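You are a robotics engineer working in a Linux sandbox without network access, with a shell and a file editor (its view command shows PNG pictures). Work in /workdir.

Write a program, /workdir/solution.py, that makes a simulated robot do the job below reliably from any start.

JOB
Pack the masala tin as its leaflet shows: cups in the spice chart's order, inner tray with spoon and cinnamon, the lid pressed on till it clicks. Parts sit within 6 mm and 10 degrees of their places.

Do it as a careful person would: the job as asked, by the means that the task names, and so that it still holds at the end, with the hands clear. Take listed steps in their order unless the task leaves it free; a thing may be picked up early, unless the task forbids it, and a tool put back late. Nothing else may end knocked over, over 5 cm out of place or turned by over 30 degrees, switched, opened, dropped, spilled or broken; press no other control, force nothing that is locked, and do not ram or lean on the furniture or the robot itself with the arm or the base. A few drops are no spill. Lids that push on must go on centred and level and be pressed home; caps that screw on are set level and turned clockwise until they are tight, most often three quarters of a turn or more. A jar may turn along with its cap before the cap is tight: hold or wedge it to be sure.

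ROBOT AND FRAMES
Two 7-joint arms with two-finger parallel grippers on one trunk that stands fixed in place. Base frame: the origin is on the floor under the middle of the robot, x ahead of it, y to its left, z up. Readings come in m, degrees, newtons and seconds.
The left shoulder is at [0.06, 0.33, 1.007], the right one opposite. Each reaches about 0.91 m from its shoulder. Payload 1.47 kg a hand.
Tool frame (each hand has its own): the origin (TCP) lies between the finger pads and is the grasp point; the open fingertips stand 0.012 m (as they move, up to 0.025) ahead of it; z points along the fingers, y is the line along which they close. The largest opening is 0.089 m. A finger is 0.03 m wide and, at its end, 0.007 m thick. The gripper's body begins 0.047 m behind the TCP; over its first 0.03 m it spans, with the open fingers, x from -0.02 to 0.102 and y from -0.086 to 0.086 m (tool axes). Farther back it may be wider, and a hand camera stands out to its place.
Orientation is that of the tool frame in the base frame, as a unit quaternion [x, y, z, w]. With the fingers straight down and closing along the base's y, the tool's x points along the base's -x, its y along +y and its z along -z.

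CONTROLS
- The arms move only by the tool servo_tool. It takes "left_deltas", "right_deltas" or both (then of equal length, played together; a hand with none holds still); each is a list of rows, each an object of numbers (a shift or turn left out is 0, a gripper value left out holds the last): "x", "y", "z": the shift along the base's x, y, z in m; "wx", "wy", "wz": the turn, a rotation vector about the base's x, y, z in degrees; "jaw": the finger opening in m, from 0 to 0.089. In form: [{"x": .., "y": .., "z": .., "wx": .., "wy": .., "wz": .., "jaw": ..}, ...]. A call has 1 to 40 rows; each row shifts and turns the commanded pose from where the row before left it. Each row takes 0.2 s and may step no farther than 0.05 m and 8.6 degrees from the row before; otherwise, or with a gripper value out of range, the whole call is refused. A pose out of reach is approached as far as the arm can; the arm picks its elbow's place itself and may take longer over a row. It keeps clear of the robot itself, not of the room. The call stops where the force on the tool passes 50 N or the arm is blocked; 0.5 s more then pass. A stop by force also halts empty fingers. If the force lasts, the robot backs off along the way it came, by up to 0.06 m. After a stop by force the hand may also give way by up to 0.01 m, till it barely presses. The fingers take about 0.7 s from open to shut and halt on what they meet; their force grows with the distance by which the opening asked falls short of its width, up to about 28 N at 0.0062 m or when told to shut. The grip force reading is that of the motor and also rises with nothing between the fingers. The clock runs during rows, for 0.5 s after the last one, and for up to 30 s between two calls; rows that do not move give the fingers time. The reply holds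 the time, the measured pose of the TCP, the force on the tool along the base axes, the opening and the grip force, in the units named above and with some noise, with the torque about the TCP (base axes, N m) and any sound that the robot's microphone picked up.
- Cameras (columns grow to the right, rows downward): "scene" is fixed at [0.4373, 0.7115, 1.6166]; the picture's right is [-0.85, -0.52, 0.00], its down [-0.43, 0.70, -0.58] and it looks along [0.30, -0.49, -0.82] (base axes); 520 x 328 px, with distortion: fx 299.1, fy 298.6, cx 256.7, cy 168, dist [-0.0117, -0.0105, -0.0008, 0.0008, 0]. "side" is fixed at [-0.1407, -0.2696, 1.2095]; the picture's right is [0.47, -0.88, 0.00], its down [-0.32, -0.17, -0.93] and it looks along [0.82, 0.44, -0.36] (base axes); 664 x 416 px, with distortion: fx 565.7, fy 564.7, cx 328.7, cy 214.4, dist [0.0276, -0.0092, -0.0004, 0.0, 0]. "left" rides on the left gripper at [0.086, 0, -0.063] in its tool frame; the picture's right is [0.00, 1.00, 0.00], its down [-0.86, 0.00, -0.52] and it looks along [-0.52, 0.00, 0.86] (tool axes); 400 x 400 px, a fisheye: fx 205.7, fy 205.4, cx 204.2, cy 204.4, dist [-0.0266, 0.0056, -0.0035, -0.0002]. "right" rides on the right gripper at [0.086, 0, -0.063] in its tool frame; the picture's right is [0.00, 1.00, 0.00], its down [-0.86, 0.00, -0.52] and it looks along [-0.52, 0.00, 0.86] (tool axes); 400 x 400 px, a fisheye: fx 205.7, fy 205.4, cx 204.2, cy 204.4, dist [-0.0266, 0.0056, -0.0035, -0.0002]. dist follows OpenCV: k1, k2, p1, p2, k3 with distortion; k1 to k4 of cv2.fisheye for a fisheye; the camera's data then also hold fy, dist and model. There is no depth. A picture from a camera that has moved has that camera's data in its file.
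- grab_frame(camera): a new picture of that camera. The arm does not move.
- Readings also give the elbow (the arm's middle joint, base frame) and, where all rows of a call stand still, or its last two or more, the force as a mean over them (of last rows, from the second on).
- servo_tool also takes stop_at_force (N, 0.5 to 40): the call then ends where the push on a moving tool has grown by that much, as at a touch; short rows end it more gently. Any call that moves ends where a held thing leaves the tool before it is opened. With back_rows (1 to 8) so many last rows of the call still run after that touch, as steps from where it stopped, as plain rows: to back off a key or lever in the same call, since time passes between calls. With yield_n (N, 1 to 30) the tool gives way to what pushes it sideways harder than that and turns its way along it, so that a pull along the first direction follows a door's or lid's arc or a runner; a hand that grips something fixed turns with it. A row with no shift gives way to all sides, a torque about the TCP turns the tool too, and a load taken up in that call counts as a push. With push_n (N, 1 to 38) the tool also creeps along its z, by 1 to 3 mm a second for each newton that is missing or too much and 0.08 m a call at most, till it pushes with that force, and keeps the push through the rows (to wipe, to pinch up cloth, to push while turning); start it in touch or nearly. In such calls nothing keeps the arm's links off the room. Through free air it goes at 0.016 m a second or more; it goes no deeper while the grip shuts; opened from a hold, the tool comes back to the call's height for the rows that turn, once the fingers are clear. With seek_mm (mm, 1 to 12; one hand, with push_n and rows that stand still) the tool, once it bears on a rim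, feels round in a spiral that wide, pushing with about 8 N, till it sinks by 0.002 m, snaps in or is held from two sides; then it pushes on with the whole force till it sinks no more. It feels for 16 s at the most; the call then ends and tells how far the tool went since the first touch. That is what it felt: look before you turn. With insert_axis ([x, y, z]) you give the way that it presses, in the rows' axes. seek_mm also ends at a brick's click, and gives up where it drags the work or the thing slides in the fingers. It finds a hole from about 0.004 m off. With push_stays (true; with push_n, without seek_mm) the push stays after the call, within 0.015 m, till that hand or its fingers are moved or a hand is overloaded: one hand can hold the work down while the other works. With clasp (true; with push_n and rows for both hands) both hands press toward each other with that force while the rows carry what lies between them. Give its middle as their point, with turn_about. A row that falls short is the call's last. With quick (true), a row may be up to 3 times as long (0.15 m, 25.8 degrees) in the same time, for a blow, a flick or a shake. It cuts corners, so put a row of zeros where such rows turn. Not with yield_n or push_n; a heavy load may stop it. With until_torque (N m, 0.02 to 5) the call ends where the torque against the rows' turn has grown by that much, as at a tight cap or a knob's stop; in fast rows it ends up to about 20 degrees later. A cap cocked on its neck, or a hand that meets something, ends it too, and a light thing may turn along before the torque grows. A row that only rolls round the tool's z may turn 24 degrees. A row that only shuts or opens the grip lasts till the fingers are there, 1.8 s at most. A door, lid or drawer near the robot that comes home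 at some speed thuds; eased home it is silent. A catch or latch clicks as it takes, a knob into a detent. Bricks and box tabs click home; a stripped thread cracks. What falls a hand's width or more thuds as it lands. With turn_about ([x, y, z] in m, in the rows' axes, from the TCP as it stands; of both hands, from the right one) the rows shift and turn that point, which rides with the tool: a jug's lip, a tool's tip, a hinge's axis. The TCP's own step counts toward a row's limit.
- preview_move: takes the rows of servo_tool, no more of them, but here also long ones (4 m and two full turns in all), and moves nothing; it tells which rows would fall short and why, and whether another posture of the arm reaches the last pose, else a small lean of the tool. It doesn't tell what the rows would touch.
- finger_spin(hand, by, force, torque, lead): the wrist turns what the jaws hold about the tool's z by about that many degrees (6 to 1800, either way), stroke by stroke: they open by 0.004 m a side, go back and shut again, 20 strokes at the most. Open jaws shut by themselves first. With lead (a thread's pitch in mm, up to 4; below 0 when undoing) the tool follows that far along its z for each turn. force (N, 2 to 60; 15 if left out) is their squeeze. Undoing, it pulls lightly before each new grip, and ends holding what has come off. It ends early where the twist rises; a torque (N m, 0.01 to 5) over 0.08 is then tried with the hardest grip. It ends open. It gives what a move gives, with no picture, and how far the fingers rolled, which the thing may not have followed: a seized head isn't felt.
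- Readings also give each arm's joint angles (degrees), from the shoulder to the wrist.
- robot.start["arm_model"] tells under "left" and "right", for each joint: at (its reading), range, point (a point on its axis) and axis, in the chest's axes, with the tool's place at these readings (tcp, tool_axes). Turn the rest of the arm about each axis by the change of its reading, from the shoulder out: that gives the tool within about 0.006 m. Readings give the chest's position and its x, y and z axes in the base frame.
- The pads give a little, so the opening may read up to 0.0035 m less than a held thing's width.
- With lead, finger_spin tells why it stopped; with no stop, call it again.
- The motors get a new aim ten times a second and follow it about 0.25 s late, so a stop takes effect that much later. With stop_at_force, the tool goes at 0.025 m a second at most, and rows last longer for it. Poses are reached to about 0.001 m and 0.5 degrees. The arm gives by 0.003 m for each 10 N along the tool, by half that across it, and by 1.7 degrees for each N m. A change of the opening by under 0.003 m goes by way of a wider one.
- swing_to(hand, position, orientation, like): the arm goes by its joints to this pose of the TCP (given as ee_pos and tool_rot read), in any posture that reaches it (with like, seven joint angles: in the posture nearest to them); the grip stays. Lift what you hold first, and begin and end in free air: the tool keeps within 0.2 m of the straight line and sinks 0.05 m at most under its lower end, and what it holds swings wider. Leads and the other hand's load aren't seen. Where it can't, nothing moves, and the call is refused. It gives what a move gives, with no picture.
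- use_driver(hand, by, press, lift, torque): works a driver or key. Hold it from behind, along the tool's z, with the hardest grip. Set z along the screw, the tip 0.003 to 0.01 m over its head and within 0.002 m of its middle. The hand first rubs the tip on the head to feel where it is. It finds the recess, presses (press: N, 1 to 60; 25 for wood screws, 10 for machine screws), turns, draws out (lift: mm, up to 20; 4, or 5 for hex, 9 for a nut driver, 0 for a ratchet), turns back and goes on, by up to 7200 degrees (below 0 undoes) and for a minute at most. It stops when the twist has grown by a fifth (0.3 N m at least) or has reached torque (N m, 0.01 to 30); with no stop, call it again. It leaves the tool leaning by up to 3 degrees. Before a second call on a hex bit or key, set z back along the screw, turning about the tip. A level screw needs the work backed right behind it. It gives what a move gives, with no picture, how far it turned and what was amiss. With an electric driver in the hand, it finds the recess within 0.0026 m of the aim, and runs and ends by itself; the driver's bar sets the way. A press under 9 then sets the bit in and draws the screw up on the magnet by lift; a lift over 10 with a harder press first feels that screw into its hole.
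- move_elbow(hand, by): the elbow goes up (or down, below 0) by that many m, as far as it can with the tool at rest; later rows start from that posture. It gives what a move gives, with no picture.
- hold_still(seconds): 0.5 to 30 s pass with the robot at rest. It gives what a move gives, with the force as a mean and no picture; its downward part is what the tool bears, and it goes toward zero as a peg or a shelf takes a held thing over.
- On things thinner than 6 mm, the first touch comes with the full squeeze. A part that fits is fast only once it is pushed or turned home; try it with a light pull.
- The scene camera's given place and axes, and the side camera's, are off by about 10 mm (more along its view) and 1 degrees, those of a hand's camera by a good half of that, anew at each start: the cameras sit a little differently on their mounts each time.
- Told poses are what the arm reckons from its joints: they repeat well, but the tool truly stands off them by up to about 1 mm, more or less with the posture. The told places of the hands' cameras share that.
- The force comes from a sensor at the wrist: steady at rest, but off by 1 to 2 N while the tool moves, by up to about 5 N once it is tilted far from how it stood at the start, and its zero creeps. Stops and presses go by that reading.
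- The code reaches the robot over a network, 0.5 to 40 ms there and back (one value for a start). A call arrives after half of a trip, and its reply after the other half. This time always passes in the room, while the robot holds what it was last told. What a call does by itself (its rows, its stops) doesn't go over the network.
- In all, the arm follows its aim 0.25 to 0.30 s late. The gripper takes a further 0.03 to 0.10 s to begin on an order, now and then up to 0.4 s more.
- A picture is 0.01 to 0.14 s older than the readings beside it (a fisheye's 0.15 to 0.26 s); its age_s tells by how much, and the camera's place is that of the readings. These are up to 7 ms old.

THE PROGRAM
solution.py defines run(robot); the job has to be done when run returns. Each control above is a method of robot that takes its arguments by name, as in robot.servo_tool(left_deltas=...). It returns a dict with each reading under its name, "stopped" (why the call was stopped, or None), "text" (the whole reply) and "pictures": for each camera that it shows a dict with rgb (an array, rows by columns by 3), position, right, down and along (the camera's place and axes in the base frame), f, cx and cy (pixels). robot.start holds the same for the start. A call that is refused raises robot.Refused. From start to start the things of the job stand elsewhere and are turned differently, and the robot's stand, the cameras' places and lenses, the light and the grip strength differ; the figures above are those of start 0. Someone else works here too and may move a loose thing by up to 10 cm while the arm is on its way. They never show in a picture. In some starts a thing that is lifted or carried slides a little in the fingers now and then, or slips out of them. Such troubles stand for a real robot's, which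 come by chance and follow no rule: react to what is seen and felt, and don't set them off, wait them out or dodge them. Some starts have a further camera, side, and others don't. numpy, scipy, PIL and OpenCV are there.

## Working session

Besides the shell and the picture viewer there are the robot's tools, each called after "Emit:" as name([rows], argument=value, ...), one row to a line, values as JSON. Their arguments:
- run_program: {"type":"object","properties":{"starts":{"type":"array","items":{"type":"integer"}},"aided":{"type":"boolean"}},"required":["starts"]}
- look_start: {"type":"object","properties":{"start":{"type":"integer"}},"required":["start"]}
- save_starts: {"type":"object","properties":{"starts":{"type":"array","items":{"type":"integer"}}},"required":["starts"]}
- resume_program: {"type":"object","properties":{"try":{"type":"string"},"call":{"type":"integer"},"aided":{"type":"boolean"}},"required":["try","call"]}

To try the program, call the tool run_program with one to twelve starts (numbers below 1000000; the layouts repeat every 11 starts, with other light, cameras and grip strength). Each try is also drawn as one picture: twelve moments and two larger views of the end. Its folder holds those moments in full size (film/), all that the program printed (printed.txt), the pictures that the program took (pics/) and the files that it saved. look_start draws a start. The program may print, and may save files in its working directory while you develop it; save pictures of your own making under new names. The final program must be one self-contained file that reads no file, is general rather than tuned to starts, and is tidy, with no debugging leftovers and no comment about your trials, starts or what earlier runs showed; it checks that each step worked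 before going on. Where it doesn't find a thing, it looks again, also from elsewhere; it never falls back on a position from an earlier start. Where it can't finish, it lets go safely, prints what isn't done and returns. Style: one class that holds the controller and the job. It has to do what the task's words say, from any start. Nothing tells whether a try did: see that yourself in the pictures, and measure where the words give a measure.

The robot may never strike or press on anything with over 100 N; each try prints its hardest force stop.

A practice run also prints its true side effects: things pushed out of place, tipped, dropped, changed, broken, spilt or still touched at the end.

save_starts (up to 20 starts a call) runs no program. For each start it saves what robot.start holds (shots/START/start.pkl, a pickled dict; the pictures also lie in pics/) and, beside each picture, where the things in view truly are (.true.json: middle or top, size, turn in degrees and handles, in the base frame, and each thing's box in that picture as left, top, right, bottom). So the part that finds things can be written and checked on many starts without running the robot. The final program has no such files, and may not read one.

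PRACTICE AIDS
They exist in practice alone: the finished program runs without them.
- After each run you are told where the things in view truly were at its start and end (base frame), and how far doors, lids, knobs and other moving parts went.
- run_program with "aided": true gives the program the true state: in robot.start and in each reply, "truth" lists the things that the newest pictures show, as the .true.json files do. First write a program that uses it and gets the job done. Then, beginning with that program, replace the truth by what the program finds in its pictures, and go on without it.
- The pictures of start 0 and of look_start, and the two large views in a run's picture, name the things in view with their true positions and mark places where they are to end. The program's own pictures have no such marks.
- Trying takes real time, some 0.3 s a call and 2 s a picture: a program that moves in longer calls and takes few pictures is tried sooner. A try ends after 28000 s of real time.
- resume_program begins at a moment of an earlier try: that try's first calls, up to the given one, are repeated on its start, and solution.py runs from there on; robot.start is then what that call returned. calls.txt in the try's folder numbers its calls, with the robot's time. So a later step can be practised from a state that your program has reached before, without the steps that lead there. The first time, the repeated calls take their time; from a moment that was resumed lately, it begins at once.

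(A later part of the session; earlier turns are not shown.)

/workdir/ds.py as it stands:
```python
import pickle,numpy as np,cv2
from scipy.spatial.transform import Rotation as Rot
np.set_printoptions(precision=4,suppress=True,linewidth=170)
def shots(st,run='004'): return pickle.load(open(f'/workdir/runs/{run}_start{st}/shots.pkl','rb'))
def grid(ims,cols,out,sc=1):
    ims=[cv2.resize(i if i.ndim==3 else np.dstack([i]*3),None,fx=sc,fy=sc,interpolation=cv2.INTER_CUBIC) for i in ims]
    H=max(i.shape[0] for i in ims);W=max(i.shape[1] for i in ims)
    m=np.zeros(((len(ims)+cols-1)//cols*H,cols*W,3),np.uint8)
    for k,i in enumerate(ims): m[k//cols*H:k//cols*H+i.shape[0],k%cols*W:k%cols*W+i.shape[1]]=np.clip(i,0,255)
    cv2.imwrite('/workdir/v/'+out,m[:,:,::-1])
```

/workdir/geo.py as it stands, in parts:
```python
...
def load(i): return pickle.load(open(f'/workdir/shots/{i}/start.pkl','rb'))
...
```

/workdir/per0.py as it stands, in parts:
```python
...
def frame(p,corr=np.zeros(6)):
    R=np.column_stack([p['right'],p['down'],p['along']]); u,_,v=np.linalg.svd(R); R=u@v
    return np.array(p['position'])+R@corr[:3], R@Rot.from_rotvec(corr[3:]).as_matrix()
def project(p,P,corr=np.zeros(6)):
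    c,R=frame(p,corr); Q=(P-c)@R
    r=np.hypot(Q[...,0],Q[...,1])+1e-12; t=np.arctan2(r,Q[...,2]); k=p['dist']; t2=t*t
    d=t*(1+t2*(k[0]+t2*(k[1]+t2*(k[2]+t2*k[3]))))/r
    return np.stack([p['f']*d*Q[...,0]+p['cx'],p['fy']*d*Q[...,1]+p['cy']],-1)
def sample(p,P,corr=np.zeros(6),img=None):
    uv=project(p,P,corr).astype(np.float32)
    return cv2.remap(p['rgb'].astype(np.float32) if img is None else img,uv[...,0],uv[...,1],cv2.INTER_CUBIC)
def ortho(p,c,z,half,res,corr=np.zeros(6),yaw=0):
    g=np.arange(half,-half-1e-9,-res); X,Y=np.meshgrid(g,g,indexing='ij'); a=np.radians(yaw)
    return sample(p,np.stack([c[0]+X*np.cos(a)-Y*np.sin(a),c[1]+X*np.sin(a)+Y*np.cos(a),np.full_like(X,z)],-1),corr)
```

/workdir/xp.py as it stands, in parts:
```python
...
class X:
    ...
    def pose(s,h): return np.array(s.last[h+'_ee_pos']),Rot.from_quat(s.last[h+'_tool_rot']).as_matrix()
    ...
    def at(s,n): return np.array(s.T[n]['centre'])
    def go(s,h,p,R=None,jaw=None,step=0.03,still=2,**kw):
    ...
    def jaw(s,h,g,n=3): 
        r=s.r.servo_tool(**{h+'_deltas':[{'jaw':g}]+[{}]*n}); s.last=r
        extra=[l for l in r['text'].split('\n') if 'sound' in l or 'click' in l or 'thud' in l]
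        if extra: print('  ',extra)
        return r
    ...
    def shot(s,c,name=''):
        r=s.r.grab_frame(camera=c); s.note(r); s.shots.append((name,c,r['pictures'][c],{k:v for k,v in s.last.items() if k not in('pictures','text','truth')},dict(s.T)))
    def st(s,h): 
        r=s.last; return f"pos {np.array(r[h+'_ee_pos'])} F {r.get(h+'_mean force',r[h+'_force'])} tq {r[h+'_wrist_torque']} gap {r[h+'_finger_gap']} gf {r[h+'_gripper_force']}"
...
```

Emit:
run_program(starts=[2], aided=true)

```text
start 2: the program ran to its end; ended at 341 s after 218 calls; force stops 0; side effects: none; picture: runs/006_start2/film.png
truly, at the start (base frame, m): masala tin middle [0.754, 0.168, 0.771], turned -89.0 degrees; salt cup middle [0.65, -0.11, 0.758], turned -111.0 degrees; turmeric cup middle [0.581, 0.428, 0.758], turned -73.0 degrees; mustard seed cup middle [0.55, 0.339, 0.758], turned -79.0 degrees; chilli powder cup middle [0.598, 0.06, 0.758], turned -59.0 degrees; cardamom cup middle [0.602, 0.552, 0.758], turned -114.0 degrees; clove cup middle [0.565, -0.202, 0.758], turned -98.0 degrees; coriander seed cup middle [0.693, 0.519, 0.758], turned -80.0 degrees; inner tray middle [0.743, 0.362, 0.749], turned -90.0 degrees; spice spoon middle [0.655, -0.221, 0.745], turned -120.0 degrees; cinnamon stick middle [0.629, -0.303, 0.746], turned -83.0 degrees; masala tin lid middle [0.802, -0.074, 0.759], turned -86.0 degrees
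truly, at the end (base frame, m): masala tin middle [0.754, 0.168, 0.771], turned -89.0 degrees; salt cup middle [0.754, 0.169, 0.762], turned -94.0 degrees; turmeric cup middle [0.813, 0.166, 0.762], turned -82.0 degrees; mustard seed cup middle [0.784, 0.22, 0.762], turned -20.0 degrees; chilli powder cup middle [0.609, 0.074, 0.758], turned -59.0 degrees; cardamom cup middle [0.697, 0.167, 0.762], turned -139.0 degrees; clove cup middle [0.727, 0.121, 0.762], turned 20.0 degrees; coriander seed cup middle [0.783, 0.119, 0.762], turned -160.0 degrees; inner tray middle [0.754, 0.17, 0.789], turned -90.0 degrees; spice spoon middle [0.756, 0.212, 0.788], turned -90.0 degrees; cinnamon stick middle [0.755, 0.128, 0.789], turned -90.0 degrees; masala tin lid middle [0.754, 0.168, 0.811], turned -57.0 degrees
 0.04, 0.01] gap 0.0301 gf 28.0 [0.   0.   0.04] 0
  ! left [0.7523 0.1684 0.8194] [0.7519, 0.1685, 0.8392] stopped in row 5 (left hand): the force on the tool changed by as much as was asked; the commanded pose now lies on the row's line, as far along as the tool got [5.2, 56.0, 15.5, 55.9, -14.3, 65.6, 6.1]
6 pos [0.7519 0.1685 0.8392] F [0.0, 0.0, 0.6] tq [-0.02, 0.06, 0.0] gap 0.0301 gf 28.2 [0.   0.   0.04] 0
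  ! left [0.7523 0.1684 0.8194] [0.7521, 0.1685, 0.8392] stopped in row 6 (left hand): the force on the tool changed by as much as was asked; the commanded pose now lies on the row's line, as far along as the tool got [5.2, 55.9, 15.4, 56.0, -14.2, 65.5, 6.2]
10 pos [0.7521 0.1685 0.8392] F [-0.4, 0.1, 0.6] tq [0.02, -0.05, 0.01] gap 0.0301 gf 27.9 [0.   0.   0.04] 0
  ! left [0.7523 0.1684 0.8194] [0.7521, 0.1684, 0.8392] stopped in row 6 (left hand): the force on the tool changed by as much as was asked; the commanded pose now lies on the row's line, as far along as the tool got [5.3, 55.9, 15.3, 56.0, -14.1, 65.5, 6.1]
10 pos [0.7521 0.1684 0.8392] F [-0.6, 0.7, 0.9] tq [-0.02, -0.05, 0.01] gap 0.0301 gf 28.0 [0.   0.   0.04] 0
  ! left [0.7523 0.1684 0.8194] [0.7521, 0.1683, 0.8392] stopped in row 6 (left hand): the force on the tool changed by as much as was asked; the commanded pose now lies on the row's line, as far along as the tool got [5.3, 55.9, 15.2, 56.0, -14.1, 65.5, 6.1]
10 pos [0.7521 0.1683 0.8392] F [-0.4, 0.8, 1.1] tq [-0.01, -0.05, 0.02] gap 0.0301 gf 28.4 [0.   0.   0.04] 0
t: 334.9
left_ee_pos: [0.7521, 0.1683, 0.8392]
left_tool_rot: [0.993, -0.112, 0.036, 0.002]
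left_force: [-0.4, 0.8, 1.1]
left_wrist_torque: [-0.01, -0.05, 0.02]
left_finger_gap: 0.0301
left_gripper_force: 28.4
left_joint angles: [5.3, 55.9, 15.2, 56.0, -14.1, 65.5, 6.1]
left_elbow: [0.3291, 0.2908, 1.1291]
right_ee_pos: [0.5503, -0.3505, 0.9493]
right_tool_rot: [0.996, 0.006, 0.084, 0.0]
right_force: [-0.2, 0.2, -0.1]
right_wrist_torque: [-0.05, -0.03, 0.01]
right_finger_gap: 0.0499
right_gripper_force: 0.1
right_joint angles: [4.0, -1.5, -6.5, 124.4, 0.3, 47.4, -3.4]
right_elbow: [0.1051, -0.3328, 1.301]
left joints allow a turn about the tool's z of: [190.0, -180.0]
chest position: [0.0001, -0.0001, 1.0071]
chest axes: [[1.0, 0.0, 0.0001], [0.0, 1.0, 0.0], [-0.0001, 0.0, 1.0]]
stopped in row 6 (left hand): the force on the tool changed by as much as was asked; the commanded pose now lies on the row's line, as far along as the tool got
[0.   0.   0.04] 0
```

```bash
cd /workdir; cat $(ls -d runs/* | tail -1)/printed.txt | cut -c1-200 | head -120
```

```text
grip chilli powder cup 0 pos [0.5982 0.0602 0.7884] F [0.02, -0.12, -0.09] tq [0.03, -0.01, 0.0] gap 0.0536 gf 27.5
  ! left [0.598  0.06   0.8634] [0.5976, 0.0596, 0.8645] stopped in row 7 (left hand): the held thing left the tool; the commanded pose is now the measured one [18.5, 31.2, 10.1, 91.9, -6.1, 57.3, 3.9
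   lifted pos [0.5976 0.0596 0.8645] F [-0.47, -0.12, 0.38] tq [0.04, 0.04, -0.01] gap 0.0 gf 21.4
    [0.609 0.074 0.758] 0 -59.0
   over [-0.1163 -0.1438] 0.758 0 pos [0.7253 0.2185 0.8573] F [0.14, 0.02, -0.12] tq [0.01, 0.01, -0.01] gap 0.0 gf 20.8
   down [-0.1163 -0.1438] 0.758 pos [0.7251 0.2179 0.7889] F [0.06, 0.15, -0.15] tq [-0.05, 0.03, 0.01] gap 0.0 gf 21.0
   after [-0.1163 -0.1438] 0.758 0 tin [0.754 0.168 0.771]
grip mustard seed cup 20 pos [0.5424 0.3382 0.7868] F [-0.67, -0.34, -0.45] tq [0.03, -0.11, 0.01] gap 0.0549 gf 27.9
   lifted pos [0.5429 0.3381 0.8619] F [-0.44, -0.17, -1.2] tq [0.04, -0.11, 0.02] gap 0.0549 gf 27.7
    [0.551 0.338 0.833] 0 -79.0
   over [0.0012 0.0012] 0.827 0 pos [0.78   0.2112 0.8564] F [-0.07, -0.05, -1.1] tq [0.06, -0.02, 0.0] gap 0.0549 gf 27.8
   down [0.0012 0.0012] 0.774 pos [0.7796 0.2115 0.8031] F [0.0, -0.09, -1.26] tq [0.04, 0.0, 0.0] gap 0.0549 gf 27.6
   after [ 0.0002 -0.0008] 0.762 0 tin [0.754 0.168 0.771]
grip turmeric cup 17 pos [0.5751 0.4261 0.7863] F [-0.29, -0.26, -0.41] tq [0.03, -0.08, 0.0] gap 0.0552 gf 27.7
   lifted pos [0.5753 0.4263 0.8618] F [-0.49, -0.51, -1.18] tq [0.08, -0.07, 0.02] gap 0.0552 gf 27.9
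    [0.581 0.428 0.833] 0 -73.0
   over [ 0.0015 -0.001 ] 0.827 0 pos [0.8061 0.167  0.8561] F [-0.42, -0.42, -0.96] tq [0.03, -0.14, 0.01] gap 0.0552 gf 28.3
  ! left [0.8052 0.168  0.8038] [0.8062, 0.1665, 0.8069] stopped in row 13 (left hand): the force on the tool changed by as much as was asked; the commanded pose now lies on the row's line, as far alo
   down [ 0.0015 -0.001 ] 0.778 pos [0.8062 0.1665 0.8069] F [-1.29, -0.81, 3.53] tq [0.11, -0.07, 0.03] gap 0.0552 gf 28.0
   after [ 0.0005 -0.001 ] 0.762 0 tin [0.754 0.168 0.771]
grip salt cup 9 pos [ 0.6473 -0.1084  0.7876] F [-0.3, -0.3, -0.06] tq [0.07, 0.0, 0.0] gap 0.0536 gf 27.7
   lifted pos [ 0.6466 -0.1087  0.8624] F [-0.24, -0.25, -0.75] tq [0.03, -0.03, 0.0] gap 0.0536 gf 27.5
    [ 0.649 -0.11   0.833] 0 -110.0
   over [-0.001  0.   ] 0.829 0 pos [0.7503 0.169  0.8578] F [-0.22, -0.1, -0.94] tq [0.07, -0.06, 0.01] gap 0.0536 gf 27.8
   down [0. 0.] 0.774 pos [0.7511 0.1691 0.8035] F [-0.8, -0.2, 1.07] tq [0.09, -0.09, 0.02] gap 0.0536 gf 27.5
   after [-0.001  0.   ] 0.762 0 tin [0.754 0.168 0.771]
grip coriander seed cup 17 pos [0.6865 0.5173 0.7872] F [-0.27, -0.42, -0.07] tq [0.05, 0.01, 0.02] gap 0.0552 gf 27.9
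   lifted pos [0.687  0.5173 0.8626] F [-0.27, -0.48, -0.99] tq [0.09, -0.05, 0.02] gap 0.0552 gf 27.9
    [0.693 0.519 0.833] 0 -80.0
   over [-0.0008  0.0018] 0.828 1 pos [0.7793 0.1251 0.8577] F [-0.22, -0.66, -0.34] tq [0.11, -0.02, 0.02] gap 0.0549 gf 26.8
   down [0.0002 0.0008] 0.776 pos [0.7801 0.1247 0.8057] F [-0.84, -0.41, 1.8] tq [0.19, -0.11, 0.06] gap 0.0549 gf 25.8
   after [0.0002 0.0008] 0.762 0 tin [0.754 0.168 0.771]
grip clove cup 0 pos [ 0.5647 -0.2022  0.7822] F [0.14, -0.01, 0.06] tq [0.02, 0.02, 0.01] gap 0.0549 gf 27.9
   lifted pos [ 0.5647 -0.2017  0.8318] F [-0.14, -0.03, -0.6] tq [0.02, 0.01, 0.01] gap 0.0549 gf 27.6
    [ 0.565 -0.201  0.808] 0 -99.0
relayed [ 0.58  -0.03   0.758] -79.0
grip clove cup 0 pos [ 0.5801 -0.0287  0.789 ] F [0.03, -0.39, 0.15] tq [0.04, -0.01, 0.0] gap 0.0549 gf 27.8
   lifted pos [ 0.5802 -0.0283  0.8636] F [0.05, -0.38, -0.45] tq [0.06, 0.06, 0.01] gap 0.0549 gf 27.1
    [ 0.581 -0.029  0.833] 0 -78.0
   over [0.0007 0.0028] 0.827 0 pos [0.7252 0.1203 0.8583] F [0.19, -0.29, -0.61] tq [0.06, 0.01, 0.0] gap 0.0549 gf 28.0
  ! left [0.7253 0.1182 0.8004] [0.7252, 0.1201, 0.8037] stopped in row 13 (left hand): the force on the tool changed by as much as was asked; the commanded pose now lies on the row's line, as far alo
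   down [0.0007 0.0038] 0.773 pos [0.7252 0.1201 0.8037] F [0.5, -0.6, 0.2] tq [0.05, 0.0, 0.0] gap 0.0549 gf 27.6
   after [0.0017 0.0028] 0.762 0 tin [0.754 0.168 0.771]
grip cardamom cup 0 pos [0.6019 0.5521 0.788 ] F [-0.26, -0.37, 1.44] tq [0.03, 0.02, 0.0] gap 0.0549 gf 27.9
   lifted pos [0.6018 0.552  0.8623] F [0.04, -0.43, -0.59] tq [0.05, 0.0, 0.0] gap 0.0549 gf 27.8
    [0.602 0.552 0.832] 0 -114.0
   over [-0.0005  0.    ] 0.828 0 pos [0.6959 0.1675 0.8586] F [0.29, -0.31, -0.55] tq [0.0, -0.01, -0.01] gap 0.0549 gf 27.9
  ! left [0.6965 0.168  0.8004] [0.6963, 0.1674, 0.8038] stopped in row 13 (left hand): the force on the tool changed by as much as was asked; the commanded pose now lies on the row's line, as far alo
   down [0.0005 0.    ] 0.774 pos [0.6963 0.1674 0.8038] F [0.6, -0.8, -0.1] tq [0.08, 0.03, 0.0] gap 0.0549 gf 27.7
   after [ 0.0005 -0.001 ] 0.762 0 tin [0.754 0.168 0.771]
grip inner tray 3 pos [0.7414 0.3622 0.7712] F [-0.38, -0.15, 1.46] tq [-0.01, 0.07, -0.01] gap 0.0177 gf 28.0
   lifted pos [0.7416 0.3619 0.8416] F [0.12, -0.35, -0.99] tq [0.04, 0.07, 0.0] gap 0.0177 gf 27.6
    [0.743 0.362 0.82 ] 0 -90.0
   over [0.    0.    0.048] 0
  ! left [0.7527 0.168  0.8058] [0.7538, 0.1679, 0.8114] stopped in row 10 (left hand): the force on the tool changed by as much as was asked; the commanded pose now lies on the row's line, as far alo
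pos [0.7538 0.1679 0.8114] F [0.3, -0.4, 0.2] tq [0.05, 0.01, 0.01] gap 0.0177 gf 28.1
   after [0.002 0.    0.018] 0 -90.0
grip cinnamon stick 0 pos [ 0.6295 -0.3035  0.7665] F [-0.15, 0.29, -0.13] tq [-0.03, -0.02, 0.02] gap 0.0236 gf 27.7
   lifted pos [ 0.629  -0.3032  0.8168] F [-0.28, 0.05, -0.15] tq [-0.03, 0.0, 0.01] gap 0.0232 gf 28.1
    [ 0.629 -0.303  0.797] 0 -83.0
relayed [ 0.58  -0.03   0.746] -90.0
grip cinnamon stick 6 pos [ 0.5772 -0.0299  0.7683] F [0.25, -0.48, 0.71] tq [-0.03, 0.01, -0.01] gap 0.0232 gf 28.0
   lifted pos [ 0.5769 -0.0303  0.8432] F [0.01, -0.06, -0.06] tq [-0.01, 0.02, 0.01] gap 0.0232 gf 28.3
    [ 0.58  -0.03   0.821] 0 -90.0
  ! left [0.7534 0.126  0.805 ] [0.7538, 0.1266, 0.8153] stopped in row 9 (left hand): the force on the tool changed by as much as was asked; the commanded pose now lies on the row's line, as far alon
pos [0.7538 0.1266 0.8153] F [0.7, -0.7, 0.6] tq [0.07, 0.06, 0.02] gap 0.0232 gf 27.8
   after [0.001 0.001] 0.789 0 -90.0
grip spice spoon 0 pos [ 0.6551 -0.2215  0.766 ] F [-0.17, 0.2, -0.28] tq [-0.01, -0.02, 0.0] gap 0.0121 gf 27.7
   lifted pos [ 0.6548 -0.2218  0.816 ] F [-0.31, 0.22, -0.31] tq [-0.05, -0.04, 0.01] gap 0.0121 gf 28.0
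    [ 0.658 -0.223  0.797] 1 -119.0
relayed [ 0.584 -0.03   0.745] -90.0
grip spice spoon 2 pos [ 0.5825 -0.03    0.7672] F [-0.37, -0.08, 2.2] tq [0.01, 0.07, -0.01] gap 0.0121 gf 27.6
   lifted pos [ 0.5824 -0.03    0.8413] F [0.07, -0.01, 0.19] tq [0.01, 0.05, 0.01] gap 0.0121 gf 28.1
    [ 0.584 -0.03   0.82 ] 0 -90.0
  ! left [0.7551 0.21   0.804 ] [0.7557, 0.2104, 0.8099] stopped in row 10 (left hand): the force on the tool changed by as much as was asked; the commanded pose now lies on the row's line, as far alo
pos [0.7557 0.2104 0.8099] F [0.3, 0.0, 0.8] tq [0.02, 0.03, 0.0] gap 0.0121 gf 27.1
   after [0.    0.002] 0.788 0 -90.0
grip masala tin lid 20 pos [ 0.7943 -0.0777  0.789 ] F [-0.48, 0.13, 0.01] tq [0.02, -0.01, -0.06] gap 0.0295 gf 27.9
   lifted pos [ 0.7944 -0.0776  0.8393] F [-0.66, 0.05, -1.67] tq [-0.06, -0.08, -0.02] gap 0.0295 gf 28.0
    [ 0.803 -0.074  0.809] 0 -86.0
relayed [ 0.605 -0.061  0.759] -80.0
grip masala tin lid 4 pos [ 0.603  -0.0605  0.787 ] F [0.05, -0.02, 0.54] tq [-0.01, -0.04, -0.01] gap 0.0301 gf 28.2
   lifted pos [ 0.603  -0.0603  0.8568] F [0.15, -0.01, -1.06] tq [0.0, 0.05, 0.0] gap 0.0301 gf 28.4
    [ 0.605 -0.061  0.829] 0 -80.0
   over [-0.001  0.     0.057] 0
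  ! left [0.7523 0.1684 0.8194] [0.7516, 0.1686, 0.8392] stopped in row 11 (left hand): the force on the tool changed by as much as was asked; the commanded pose now lies on the row's line, as far alo
3 pos [0.7516 0.1686 0.8392] F [0.3, -0.5, 0.4] tq [0.04, 0.04, 0.01] gap 0.0301 gf 28.0 [0.   0.   0.04] 0
  ! left [0.7523 0.1684 0.8194] [0.7519, 0.1685, 0.8392] stopped in row 5 (left hand): the force on the tool changed by as much as was asked; the commanded pose now lies on the row's line, as far alon
6 pos [0.7519 0.1685 0.8392] F [0.0, 0.0, 0.6] tq [-0.02, 0.06, 0.0] gap 0.0301 gf 28.2 [0.   0.   0.04] 0
  ! left [0.7523 0.1684 0.8194] [0.7521, 0.1685, 0.8392] stopped in row 6 (left hand): the force on the tool changed by as much as was asked; the commanded pose now lies on the row's line, as far alon
10 pos [0.7521 0.1685 0.8392] F [-0.4, 0.1, 0.6] tq [0.02, -0.05, 0.01] gap 0.0301 gf 27.9 [0.   0.   0.04] 0
  ! left [0.7523 0.1684 0.8194] [0.7521, 0.1684, 0.8392] stopped in row 6 (left hand): the force on the tool changed by as much as was asked; the commanded pose now lies on the row's line, as far alon
10 pos [0.7521 0.1684 0.8392] F [-0.6, 0.7, 0.9] tq [-0.02, -0.05, 0.01] gap 0.0301 gf 28.0 [0.   0.   0.04] 0
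  ! left [0.7523 0.1684 0.8194] [0.7521, 0.1683, 0.8392] stopped in row 6 (left hand): the force on the tool changed by as much as was asked; the commanded pose now lies on the row's line, as far alon
10 pos [0.7521 0.1683 0.8392] F [-0.4, 0.8, 1.1] tq [-0.01, -0.05, 0.02] gap 0.0301 gf 28.4 [0.   0.   0.04] 0
t: 334.9
left_ee_pos: [0.7521, 0.1683, 0.8392]
left_tool_rot: [0.993, -0.112, 0.036, 0.002]
left_force: [-0.4, 0.8, 1.1]
left_wrist_torque: [-0.01, -0.05, 0.02]
left_finger_gap: 0.0301
left_gripper_force: 28.4
left_joint angles: [5.3, 55.9, 15.2, 56.0, -14.1, 65.5, 6.1]
left_elbow: [0.3291, 0.2908, 1.1291]
right_ee_pos: [0.5503, -0.3505, 0.9493]
right_tool_rot: [0.996, 0.006, 0.084, 0.0]
right_force: [-0.2, 0.2, -0.1]
right_wrist_torque: [-0.05, -0.03, 0.01]
right_finger_gap: 0.0499
right_gripper_force: 0.1
right_joint angles: [4.0, -1.5, -6.5, 124.4, 0.3, 47.4, -3.4]
right_elbow: [0.1051, -0.3328, 1.301]
left joints allow a turn about the tool's z of: [190.0, -180.0]
chest position: [0.0001, -0.0001, 1.0071]
chest axes: [[1.0, 0.0, 0.0001], [0.0, 1.0, 0.0], [-0.0001, 0.0, 1.0]]
stopped in row 6 (left hand): the force on the tool changed by as much as was asked; the commanded pose now lies on the row's line, as far along as the tool got
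[0.   0.   0.04] 0
```

```bash
cd /workdir; tail -16 runs/006_start2/calls.txt | tr '\n' ';'; python3 -c "
from ds import *
S=shots(2,'006')
want=['held chilli powder cup','held mustard seed cup','over turmeric cup','down coriander seed cup','over cardamom cup','after cardamom cup','over inner tray','after inner tray','over spice spoon','after spice spoon','over masala tin lid','end']
grid([[s for s in S if s[0]==w][-1][2]['rgb'] for w in want],4,'a.png',1.0)"
```

```text
203 325.5 s servo_tool;204 325.5 s grab_frame;205 328.2 s servo_tool;206 328.2 s grab_frame;207 329.7 s servo_tool;208 329.7 s grab_frame;209 331.4 s servo_tool;210 331.4 s grab_frame;211 333.1 s servo_tool;212 333.1 s grab_frame;213 334.9 s servo_tool;214 334.9 s grab_frame;215 336.7 s servo_tool;216 338.2 s servo_tool;217 338.3 s grab_frame;218 341.0 s servo_tool;
```

View /workdir/v/a.png

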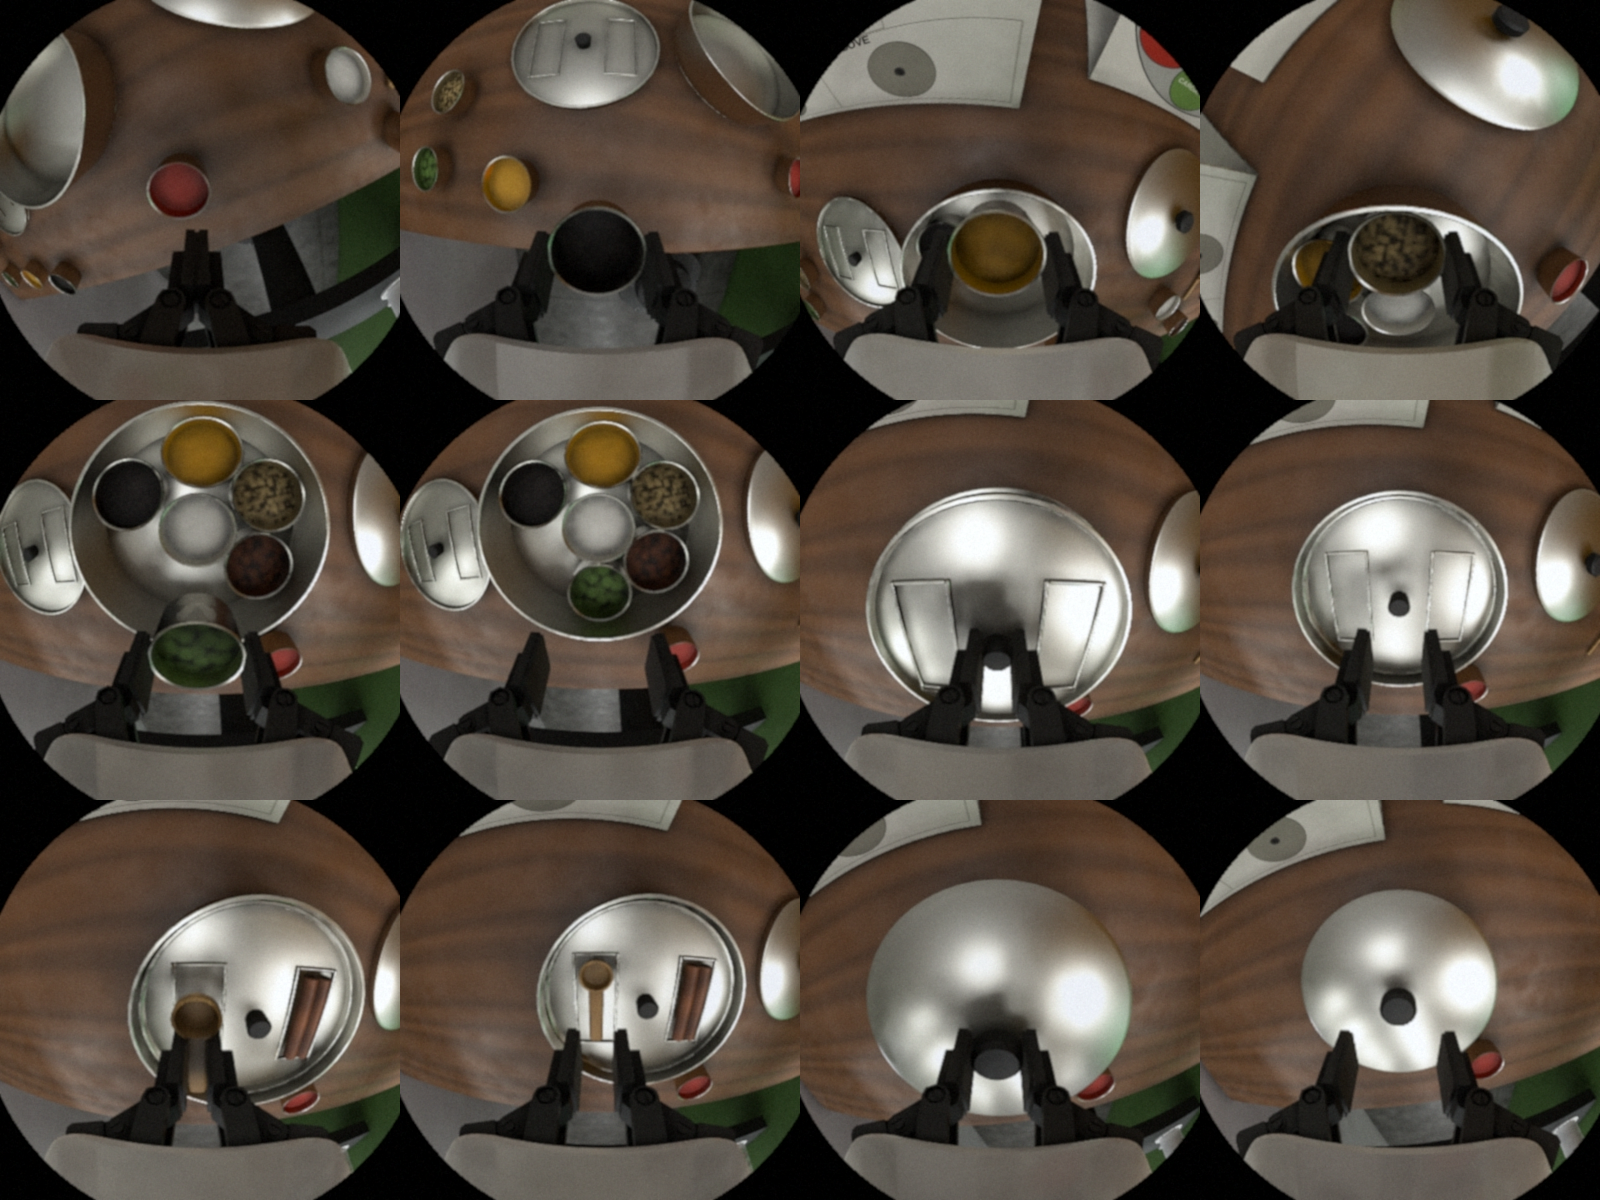

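```bash
cd /workdir; (cat kin.py xp.py; cat <<'E'
def run(robot):
    x=X(robot); L='left'; n='masala tin lid'
    p=x.cmd[L][0].copy()
    for k in range(1,14):
        r=x.go(L,p-[0,0,0.001*k],step=0.002,still=3); x.cmd[L]=(p-[0,0,0.001*k],x.cmd[L][1])
        print(k,x.st(L),[k for k in r if 'sound' in k],r['text'].split('\n')[-1][:100])
        if r['stopped'] or r['left_force'][2]>38: break
    x.shot(L); print(x.at(n),x.T[n])
    x.go(L,x.pose(L)[0]-[0,0,0.001]); x.jaw(L,0.05); x.go(L,p+[0,0,0.05]); x.shot(L); print(x.at(n),x.at('masala tin'))
E
) > solution.py
```

```text
(no output)
```

Emit:
resume_program(try="006_start2", call=214, aided=true)

```text
start 2: the program ran to its end; ended at 357 s after 18 calls; force stops 0; side effects: none; picture: runs/007_start2/film.png
truly, at the start (base frame, m): masala tin middle [0.754, 0.168, 0.771], turned -89.0 degrees; salt cup middle [0.65, -0.11, 0.758], turned -111.0 degrees; turmeric cup middle [0.581, 0.428, 0.758], turned -73.0 degrees; mustard seed cup middle [0.55, 0.339, 0.758], turned -79.0 degrees; chilli powder cup middle [0.598, 0.06, 0.758], turned -59.0 degrees; cardamom cup middle [0.602, 0.552, 0.758], turned -114.0 degrees; clove cup middle [0.565, -0.202, 0.758], turned -98.0 degrees; coriander seed cup middle [0.693, 0.519, 0.758], turned -80.0 degrees; inner tray middle [0.743, 0.362, 0.749], turned -90.0 degrees; spice spoon middle [0.655, -0.221, 0.745], turned -120.0 degrees; cinnamon stick middle [0.629, -0.303, 0.746], turned -83.0 degrees; masala tin lid middle [0.802, -0.074, 0.759], turned -86.0 degrees
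truly, at the end (base frame, m): masala tin middle [0.754, 0.168, 0.771], turned -89.0 degrees; salt cup middle [0.754, 0.168, 0.762], turned -94.0 degrees; turmeric cup middle [0.813, 0.166, 0.762], turned -82.0 degrees; mustard seed cup middle [0.784, 0.219, 0.762], turned -20.0 degrees; chilli powder cup middle [0.609, 0.074, 0.758], turned -59.0 degrees; cardamom cup middle [0.697, 0.167, 0.762], turned -139.0 degrees; clove cup middle [0.728, 0.12, 0.762], turned 20.0 degrees; coriander seed cup middle [0.784, 0.118, 0.762], turned -160.0 degrees; inner tray middle [0.755, 0.169, 0.789], turned -90.0 degrees; spice spoon middle [0.757, 0.211, 0.788], turned -90.0 degrees; cinnamon stick middle [0.756, 0.128, 0.789], turned -90.0 degrees; masala tin lid middle [0.754, 0.168, 0.81], turned -57.0 degrees; masala leaflet middle [1.031, 0.348, 0.873], turned -96.0 degrees; spice chart middle [1.038, -0.065, 0.873], turned -96.0 degrees
.2, 55.9, -14.1, 65.5, 6.1]
5 pos [0.7525 0.168  0.8391] F [-2.39, 2.2, 7.51] tq [-0.01, 0.06, 0.0] gap 0.0301 gf 28.2 [] chest axes: [[1.0, 0.0, 0.0002], [0.0, 1.0, 0.0], [-0.0002, 0.0, 1.0]]
  ! left [0.7524 0.1682 0.8333] [0.7523, 0.168, 0.8391] None [5.3, 55.8, 15.2, 56.4, -14.1, 65.1, 6.2]
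6 pos [0.7523 0.168  0.8391] F [-0.08, 1.56, 7.78] tq [0.07, 0.05, 0.01] gap 0.0301 gf 27.7 [] chest axes: [[1.0, 0.0, 0.0002], [0.0, 1.0, 0.0], [-0.0002, 0.0, 1.0]]
  ! left [0.7524 0.1682 0.8323] [0.7526, 0.1679, 0.8391] None [5.4, 56.0, 15.2, 56.0, -14.1, 65.3, 6.1]
7 pos [0.7526 0.1679 0.8391] F [-3.75, 2.34, 9.78] tq [0.01, 0.04, 0.01] gap 0.0301 gf 27.5 [] chest axes: [[1.0, 0.0, 0.0003], [0.0, 1.0, 0.0], [-0.0003, 0.0, 1.0]]
  ! left [0.7524 0.1682 0.8313] [0.7525, 0.168, 0.8391] None [5.3, 55.8, 15.2, 56.4, -14.1, 65.0, 6.2]
8 pos [0.7525 0.168  0.8391] F [-1.65, 2.05, 10.28] tq [0.06, 0.07, 0.0] gap 0.0301 gf 28.4 [] chest axes: [[1.0, 0.0, 0.0003], [0.0, 1.0, 0.0], [-0.0003, 0.0, 1.0]]
  ! left [0.7524 0.1682 0.8303] [0.7525, 0.1679, 0.839] None [5.3, 55.7, 15.2, 56.5, -14.1, 64.9, 6.2]
9 pos [0.7525 0.1679 0.839 ] F [-2.11, 2.06, 11.28] tq [0.09, 0.1, 0.01] gap 0.0301 gf 28.2 [] chest axes: [[1.0, 0.0, 0.0003], [0.0, 1.0, 0.0], [-0.0003, 0.0, 1.0]]
  ! left [0.7524 0.1682 0.8293] [0.7526, 0.1679, 0.839] None [5.3, 55.7, 15.2, 56.5, -14.1, 64.8, 6.2]
10 pos [0.7526 0.1679 0.839 ] F [-2.99, 2.26, 12.57] tq [0.07, 0.09, 0.01] gap 0.0301 gf 27.4 [] chest axes: [[1.0, 0.0, 0.0004], [0.0, 1.0, 0.0], [-0.0004, 0.0, 1.0]]
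  ! left [0.7524 0.1682 0.8283] [0.7527, 0.1678, 0.839] None [5.3, 55.7, 15.2, 56.5, -14.1, 64.8, 6.2]
11 pos [0.7527 0.1678 0.839 ] F [-3.84, 2.54, 13.85] tq [0.07, 0.1, 0.01] gap 0.0301 gf 28.0 [] chest axes: [[1.0, 0.0, 0.0004], [0.0, 1.0, 0.0], [-0.0004, 0.0, 1.0]]
  ! left [0.7524 0.1682 0.8273] [0.7521, 0.1681, 0.838] None [5.3, 55.7, 15.2, 56.9, -14.1, 64.5, 6.2]
12 pos [0.7521 0.1681 0.838 ] F [-5.12, 3.24, 14.91] tq [0.12, 0.06, -0.01] gap 0.0301 gf 27.8 [] heard: snap
  ! left [0.7524 0.1682 0.8263] [0.7522, 0.168, 0.838] None [5.3, 55.7, 15.2, 56.8, -14.1, 64.5, 6.2]
13 pos [0.7522 0.168  0.838 ] F [-5.26, 3.52, 14.57] tq [0.05, 0.05, -0.01] gap 0.0301 gf 28.3 [] chest axes: [[1.0, 0.0, 0.0005], [0.0, 1.0, 0.0], [-0.0005, 0.0, 1.0]]
[0.754 0.168 0.81 ] {'name': 'masala tin lid', 'centre': [0.754, 0.168, 0.81], 'size': [0.187, 0.187, 0.038], 'yaw': -57.0, 'tilt': 0, 'foot_top_z': [0.791, 0.829]}
[0.754 0.168 0.81 ] [0.754 0.168 0.771]
```

```bash
cd /workdir; cat $(ls -d runs/* | tail -1)/printed.txt | cut -c1-250 | head -40
```

```text
1 pos [0.7521 0.1681 0.8392] F [0.55, 1.5, 2.01] tq [-0.04, -0.08, 0.01] gap 0.0301 gf 27.8 [] chest axes: [[1.0, 0.0, 0.0], [0.0, 1.0, 0.0], [0.0, 0.0, 1.0]]
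2 pos [0.7521 0.1681 0.8392] F [-0.62, 1.72, 4.07] tq [0.02, -0.05, 0.0] gap 0.0301 gf 27.9 [] chest axes: [[1.0, 0.0, 0.0001], [0.0, 1.0, 0.0], [-0.0001, 0.0, 1.0]]
3 pos [0.7522 0.168  0.8392] F [-1.12, 1.8, 5.15] tq [0.02, -0.04, 0.01] gap 0.0301 gf 28.2 [] chest axes: [[1.0, 0.0, 0.0001], [0.0, 1.0, 0.0], [-0.0001, 0.0, 1.0]]
  ! left [0.7524 0.1682 0.8353] [0.7524, 0.168, 0.8392] None [5.4, 56.0, 15.2, 56.0, -14.1, 65.5, 6.1]
4 pos [0.7524 0.168  0.8392] F [-1.72, 1.95, 6.33] tq [0.0, 0.02, 0.0] gap 0.0301 gf 27.7 [] chest axes: [[1.0, 0.0, 0.0002], [0.0, 1.0, 0.0], [-0.0002, 0.0, 1.0]]
  ! left [0.7524 0.1682 0.8343] [0.7525, 0.168, 0.8391] None [5.4, 56.0, 15.2, 55.9, -14.1, 65.5, 6.1]
5 pos [0.7525 0.168  0.8391] F [-2.39, 2.2, 7.51] tq [-0.01, 0.06, 0.0] gap 0.0301 gf 28.2 [] chest axes: [[1.0, 0.0, 0.0002], [0.0, 1.0, 0.0], [-0.0002, 0.0, 1.0]]
  ! left [0.7524 0.1682 0.8333] [0.7523, 0.168, 0.8391] None [5.3, 55.8, 15.2, 56.4, -14.1, 65.1, 6.2]
6 pos [0.7523 0.168  0.8391] F [-0.08, 1.56, 7.78] tq [0.07, 0.05, 0.01] gap 0.0301 gf 27.7 [] chest axes: [[1.0, 0.0, 0.0002], [0.0, 1.0, 0.0], [-0.0002, 0.0, 1.0]]
  ! left [0.7524 0.1682 0.8323] [0.7526, 0.1679, 0.8391] None [5.4, 56.0, 15.2, 56.0, -14.1, 65.3, 6.1]
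7 pos [0.7526 0.1679 0.8391] F [-3.75, 2.34, 9.78] tq [0.01, 0.04, 0.01] gap 0.0301 gf 27.5 [] chest axes: [[1.0, 0.0, 0.0003], [0.0, 1.0, 0.0], [-0.0003, 0.0, 1.0]]
  ! left [0.7524 0.1682 0.8313] [0.7525, 0.168, 0.8391] None [5.3, 55.8, 15.2, 56.4, -14.1, 65.0, 6.2]
8 pos [0.7525 0.168  0.8391] F [-1.65, 2.05, 10.28] tq [0.06, 0.07, 0.0] gap 0.0301 gf 28.4 [] chest axes: [[1.0, 0.0, 0.0003], [0.0, 1.0, 0.0], [-0.0003, 0.0, 1.0]]
  ! left [0.7524 0.1682 0.8303] [0.7525, 0.1679, 0.839] None [5.3, 55.7, 15.2, 56.5, -14.1, 64.9, 6.2]
9 pos [0.7525 0.1679 0.839 ] F [-2.11, 2.06, 11.28] tq [0.09, 0.1, 0.01] gap 0.0301 gf 28.2 [] chest axes: [[1.0, 0.0, 0.0003], [0.0, 1.0, 0.0], [-0.0003, 0.0, 1.0]]
  ! left [0.7524 0.1682 0.8293] [0.7526, 0.1679, 0.839] None [5.3, 55.7, 15.2, 56.5, -14.1, 64.8, 6.2]
10 pos [0.7526 0.1679 0.839 ] F [-2.99, 2.26, 12.57] tq [0.07, 0.09, 0.01] gap 0.0301 gf 27.4 [] chest axes: [[1.0, 0.0, 0.0004], [0.0, 1.0, 0.0], [-0.0004, 0.0, 1.0]]
  ! left [0.7524 0.1682 0.8283] [0.7527, 0.1678, 0.839] None [5.3, 55.7, 15.2, 56.5, -14.1, 64.8, 6.2]
11 pos [0.7527 0.1678 0.839 ] F [-3.84, 2.54, 13.85] tq [0.07, 0.1, 0.01] gap 0.0301 gf 28.0 [] chest axes: [[1.0, 0.0, 0.0004], [0.0, 1.0, 0.0], [-0.0004, 0.0, 1.0]]
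  ! left [0.7524 0.1682 0.8273] [0.7521, 0.1681, 0.838] None [5.3, 55.7, 15.2, 56.9, -14.1, 64.5, 6.2]
12 pos [0.7521 0.1681 0.838 ] F [-5.12, 3.24, 14.91] tq [0.12, 0.06, -0.01] gap 0.0301 gf 27.8 [] heard: snap
  ! left [0.7524 0.1682 0.8263] [0.7522, 0.168, 0.838] None [5.3, 55.7, 15.2, 56.8, -14.1, 64.5, 6.2]
13 pos [0.7522 0.168  0.838 ] F [-5.26, 3.52, 14.57] tq [0.05, 0.05, -0.01] gap 0.0301 gf 28.3 [] chest axes: [[1.0, 0.0, 0.0005], [0.0, 1.0, 0.0], [-0.0005, 0.0, 1.0]]
[0.754 0.168 0.81 ] {'name': 'masala tin lid', 'centre': [0.754, 0.168, 0.81], 'size': [0.187, 0.187, 0.038], 'yaw': -57.0, 'tilt': 0, 'foot_top_z': [0.791, 0.829]}
[0.754 0.168 0.81 ] [0.754 0.168 0.771]
```

```bash
cd /workdir; cat > col0.py <<'E'
from ds import *; from per0 import *
C=pickle.load(open('corr.pkl','rb'))
from collections import defaultdict
F=defaultdict(list); W=[]
for run,st in [('004',s) for s in (0,2,5,7,8,14)]+[('006',2)]:
  for nm,h,p,rd,T in shots(st,run):
    corr=C[st,h]; c,R=frame(p,corr)
    X,Y=np.meshgrid(np.arange(0.53,0.86,0.006),np.arange(-0.4,0.62,0.006)); P=np.stack([X,Y,0*X+0.74],-1)
    uv=project(p,P,corr); ok=(np.hypot(uv[...,0]-200,uv[...,1]-200)<190)&(uv[...,1]<300)&((c[2]-0.74)/np.linalg.norm(P-c,axis=-1)>0.55)
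    I=np.log(sample(p,P,corr,cv2.blur(p['rgb'],(3,3)).astype(np.float32))[ok].clip(0)+8)
    w=(I[:,0]-I[:,1]>0.12)&(I[:,0]-I[:,1]<0.6)&(I[:,1]-I[:,2]>0)&(I[:,1]-I[:,2]<0.6)
    wood=np.median(I[w],0); W.append([wood[1],wood[0]-wood[1],wood[1]-wood[2],w.sum()])
    for n,t in T.items():
      if 'cup' not in n: continue
      q=np.array(t['centre'])+[0,0,0.016]; uv=project(p,q,corr)
      if np.hypot(uv[0]-200,uv[1]-200)>165 or uv[1]>(290 if abs(uv[0]-204)<30 else 225) or (c[2]-q[2])/np.linalg.norm(q-c)<0.6: continue
      if run=='006' and (not ('cup' in nm) or nm.startswith(('down','over'))): continue
      a=ortho(p,q,q[2],0.013,0.001,corr).reshape(-1,3); l=np.log(a.clip(0)+8); m=np.median(l,0)-wood
      F[n+(' tin' if run=='006' and q[2]>0.776 else '')].append([m[1],m[0]-m[1],m[1]-m[2],l[:,1].std()])
W=np.array(W);print('wood',W.mean(0),W.std(0),W.min(0),W.max(0))
for n in sorted(F): a=np.array(F[n]); print(n,len(a),a.mean(0).round(2),a.std(0).round(2),a.min(0).round(2),a.max(0).round(2))
ims=[]
for st in (0,2,5,7,8,14):
  S=shots(st); X,Y=np.meshgrid(np.arange(1.0,0.4,-0.002),np.arange(0.85,-0.65,-0.002),indexing='ij'); P=np.stack([X,Y,0*X+0.74],-1)
  best=np.zeros(X.shape); im=np.zeros(X.shape+(3,))
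  for k in (0,1,2,10,11):
    p=S[k][2]; corr=C[st,S[k][1]]; c,R=frame(p,corr); uv=project(p,P,corr); w=(np.hypot(uv[...,0]-200,uv[...,1]-200)<200)*(uv[...,1]>2)*((uv[...,1]<235)|((abs(uv[...,0]-204)<50)&(uv[...,1]<320)))/np.linalg.norm(P-c,axis=-1)
    m=w>best; im[m]=sample(p,P,corr)[m]; best=np.maximum(best,w)
  for x in (0.5,0.86): im[int((1-x)/0.002),::4]=(0,255,255)
  for y in (-0.45,0.7): im[::4,int((0.85-y)/0.002)]=(0,255,255)
  ims.append(im)
grid(ims,2,'a.png')
E
python3 col0.py
```

```text
wood [   4.2732    0.2686    0.2374 2207.9943] [   0.144     0.0411    0.0412 1084.0994] [ 3.5261  0.1663  0.1351 84.    ] [   4.591     0.3951    0.3444 5098.    ]
cardamom cup 12 [-0.04 -0.46  0.33  0.22] [0.13 0.02 0.03 0.03] [-0.27 -0.5   0.3   0.17] [ 0.09 -0.43  0.38  0.29]
cardamom cup tin 2 [-0.5  -0.4   0.3   0.34] [0.13 0.02 0.04 0.02] [-0.63 -0.42  0.26  0.32] [-0.37 -0.38  0.34  0.36]
chilli powder cup 28 [-0.33  0.55 -0.09  0.11] [0.1  0.04 0.02 0.03] [-0.52  0.46 -0.14  0.06] [-0.14  0.65 -0.07  0.2 ]
clove cup 23 [-0.38  0.05 -0.05  0.15] [0.12 0.03 0.04 0.03] [-0.66  0.01 -0.12  0.1 ] [-0.21  0.12  0.03  0.2 ]
clove cup tin 4 [-0.77  0.05 -0.05  0.24] [0.08 0.04 0.03 0.03] [-0.89  0.   -0.09  0.19] [-0.69  0.11 -0.01  0.27]
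coriander seed cup 15 [-0.07 -0.09  0.15  0.25] [0.18 0.02 0.02 0.03] [-0.42 -0.11  0.12  0.17] [ 0.13 -0.05  0.19  0.31]
coriander seed cup tin 4 [-0.22 -0.08  0.14  0.23] [0.15 0.02 0.03 0.05] [-0.46 -0.11  0.11  0.19] [-0.04 -0.05  0.18  0.31]
mustard seed cup 22 [-0.68 -0.2  -0.19  0.17] [0.15 0.02 0.03 0.04] [-1.   -0.22 -0.24  0.12] [-0.37 -0.16 -0.15  0.25]
mustard seed cup tin 5 [-0.96 -0.17 -0.16  0.16] [0.15 0.03 0.03 0.06] [-1.19 -0.19 -0.21  0.1 ] [-0.76 -0.13 -0.13  0.27]
salt cup 24 [ 0.9  -0.24 -0.17  0.09] [0.11 0.02 0.02 0.03] [ 0.55 -0.29 -0.22  0.06] [ 1.05 -0.22 -0.12  0.16]
salt cup tin 5 [ 0.61 -0.21 -0.16  0.11] [0.18 0.02 0.03 0.06] [ 0.28 -0.23 -0.19  0.06] [ 0.77 -0.18 -0.12  0.23]
turmeric cup 21 [0.44 0.03 0.65 0.11] [0.13 0.01 0.06 0.03] [0.22 0.01 0.52 0.06] [0.59 0.04 0.77 0.16]
turmeric cup tin 5 [0.11 0.07 0.76 0.11] [0.14 0.04 0.12 0.06] [-0.11  0.02  0.6   0.06] [0.28 0.12 0.93 0.23]
```

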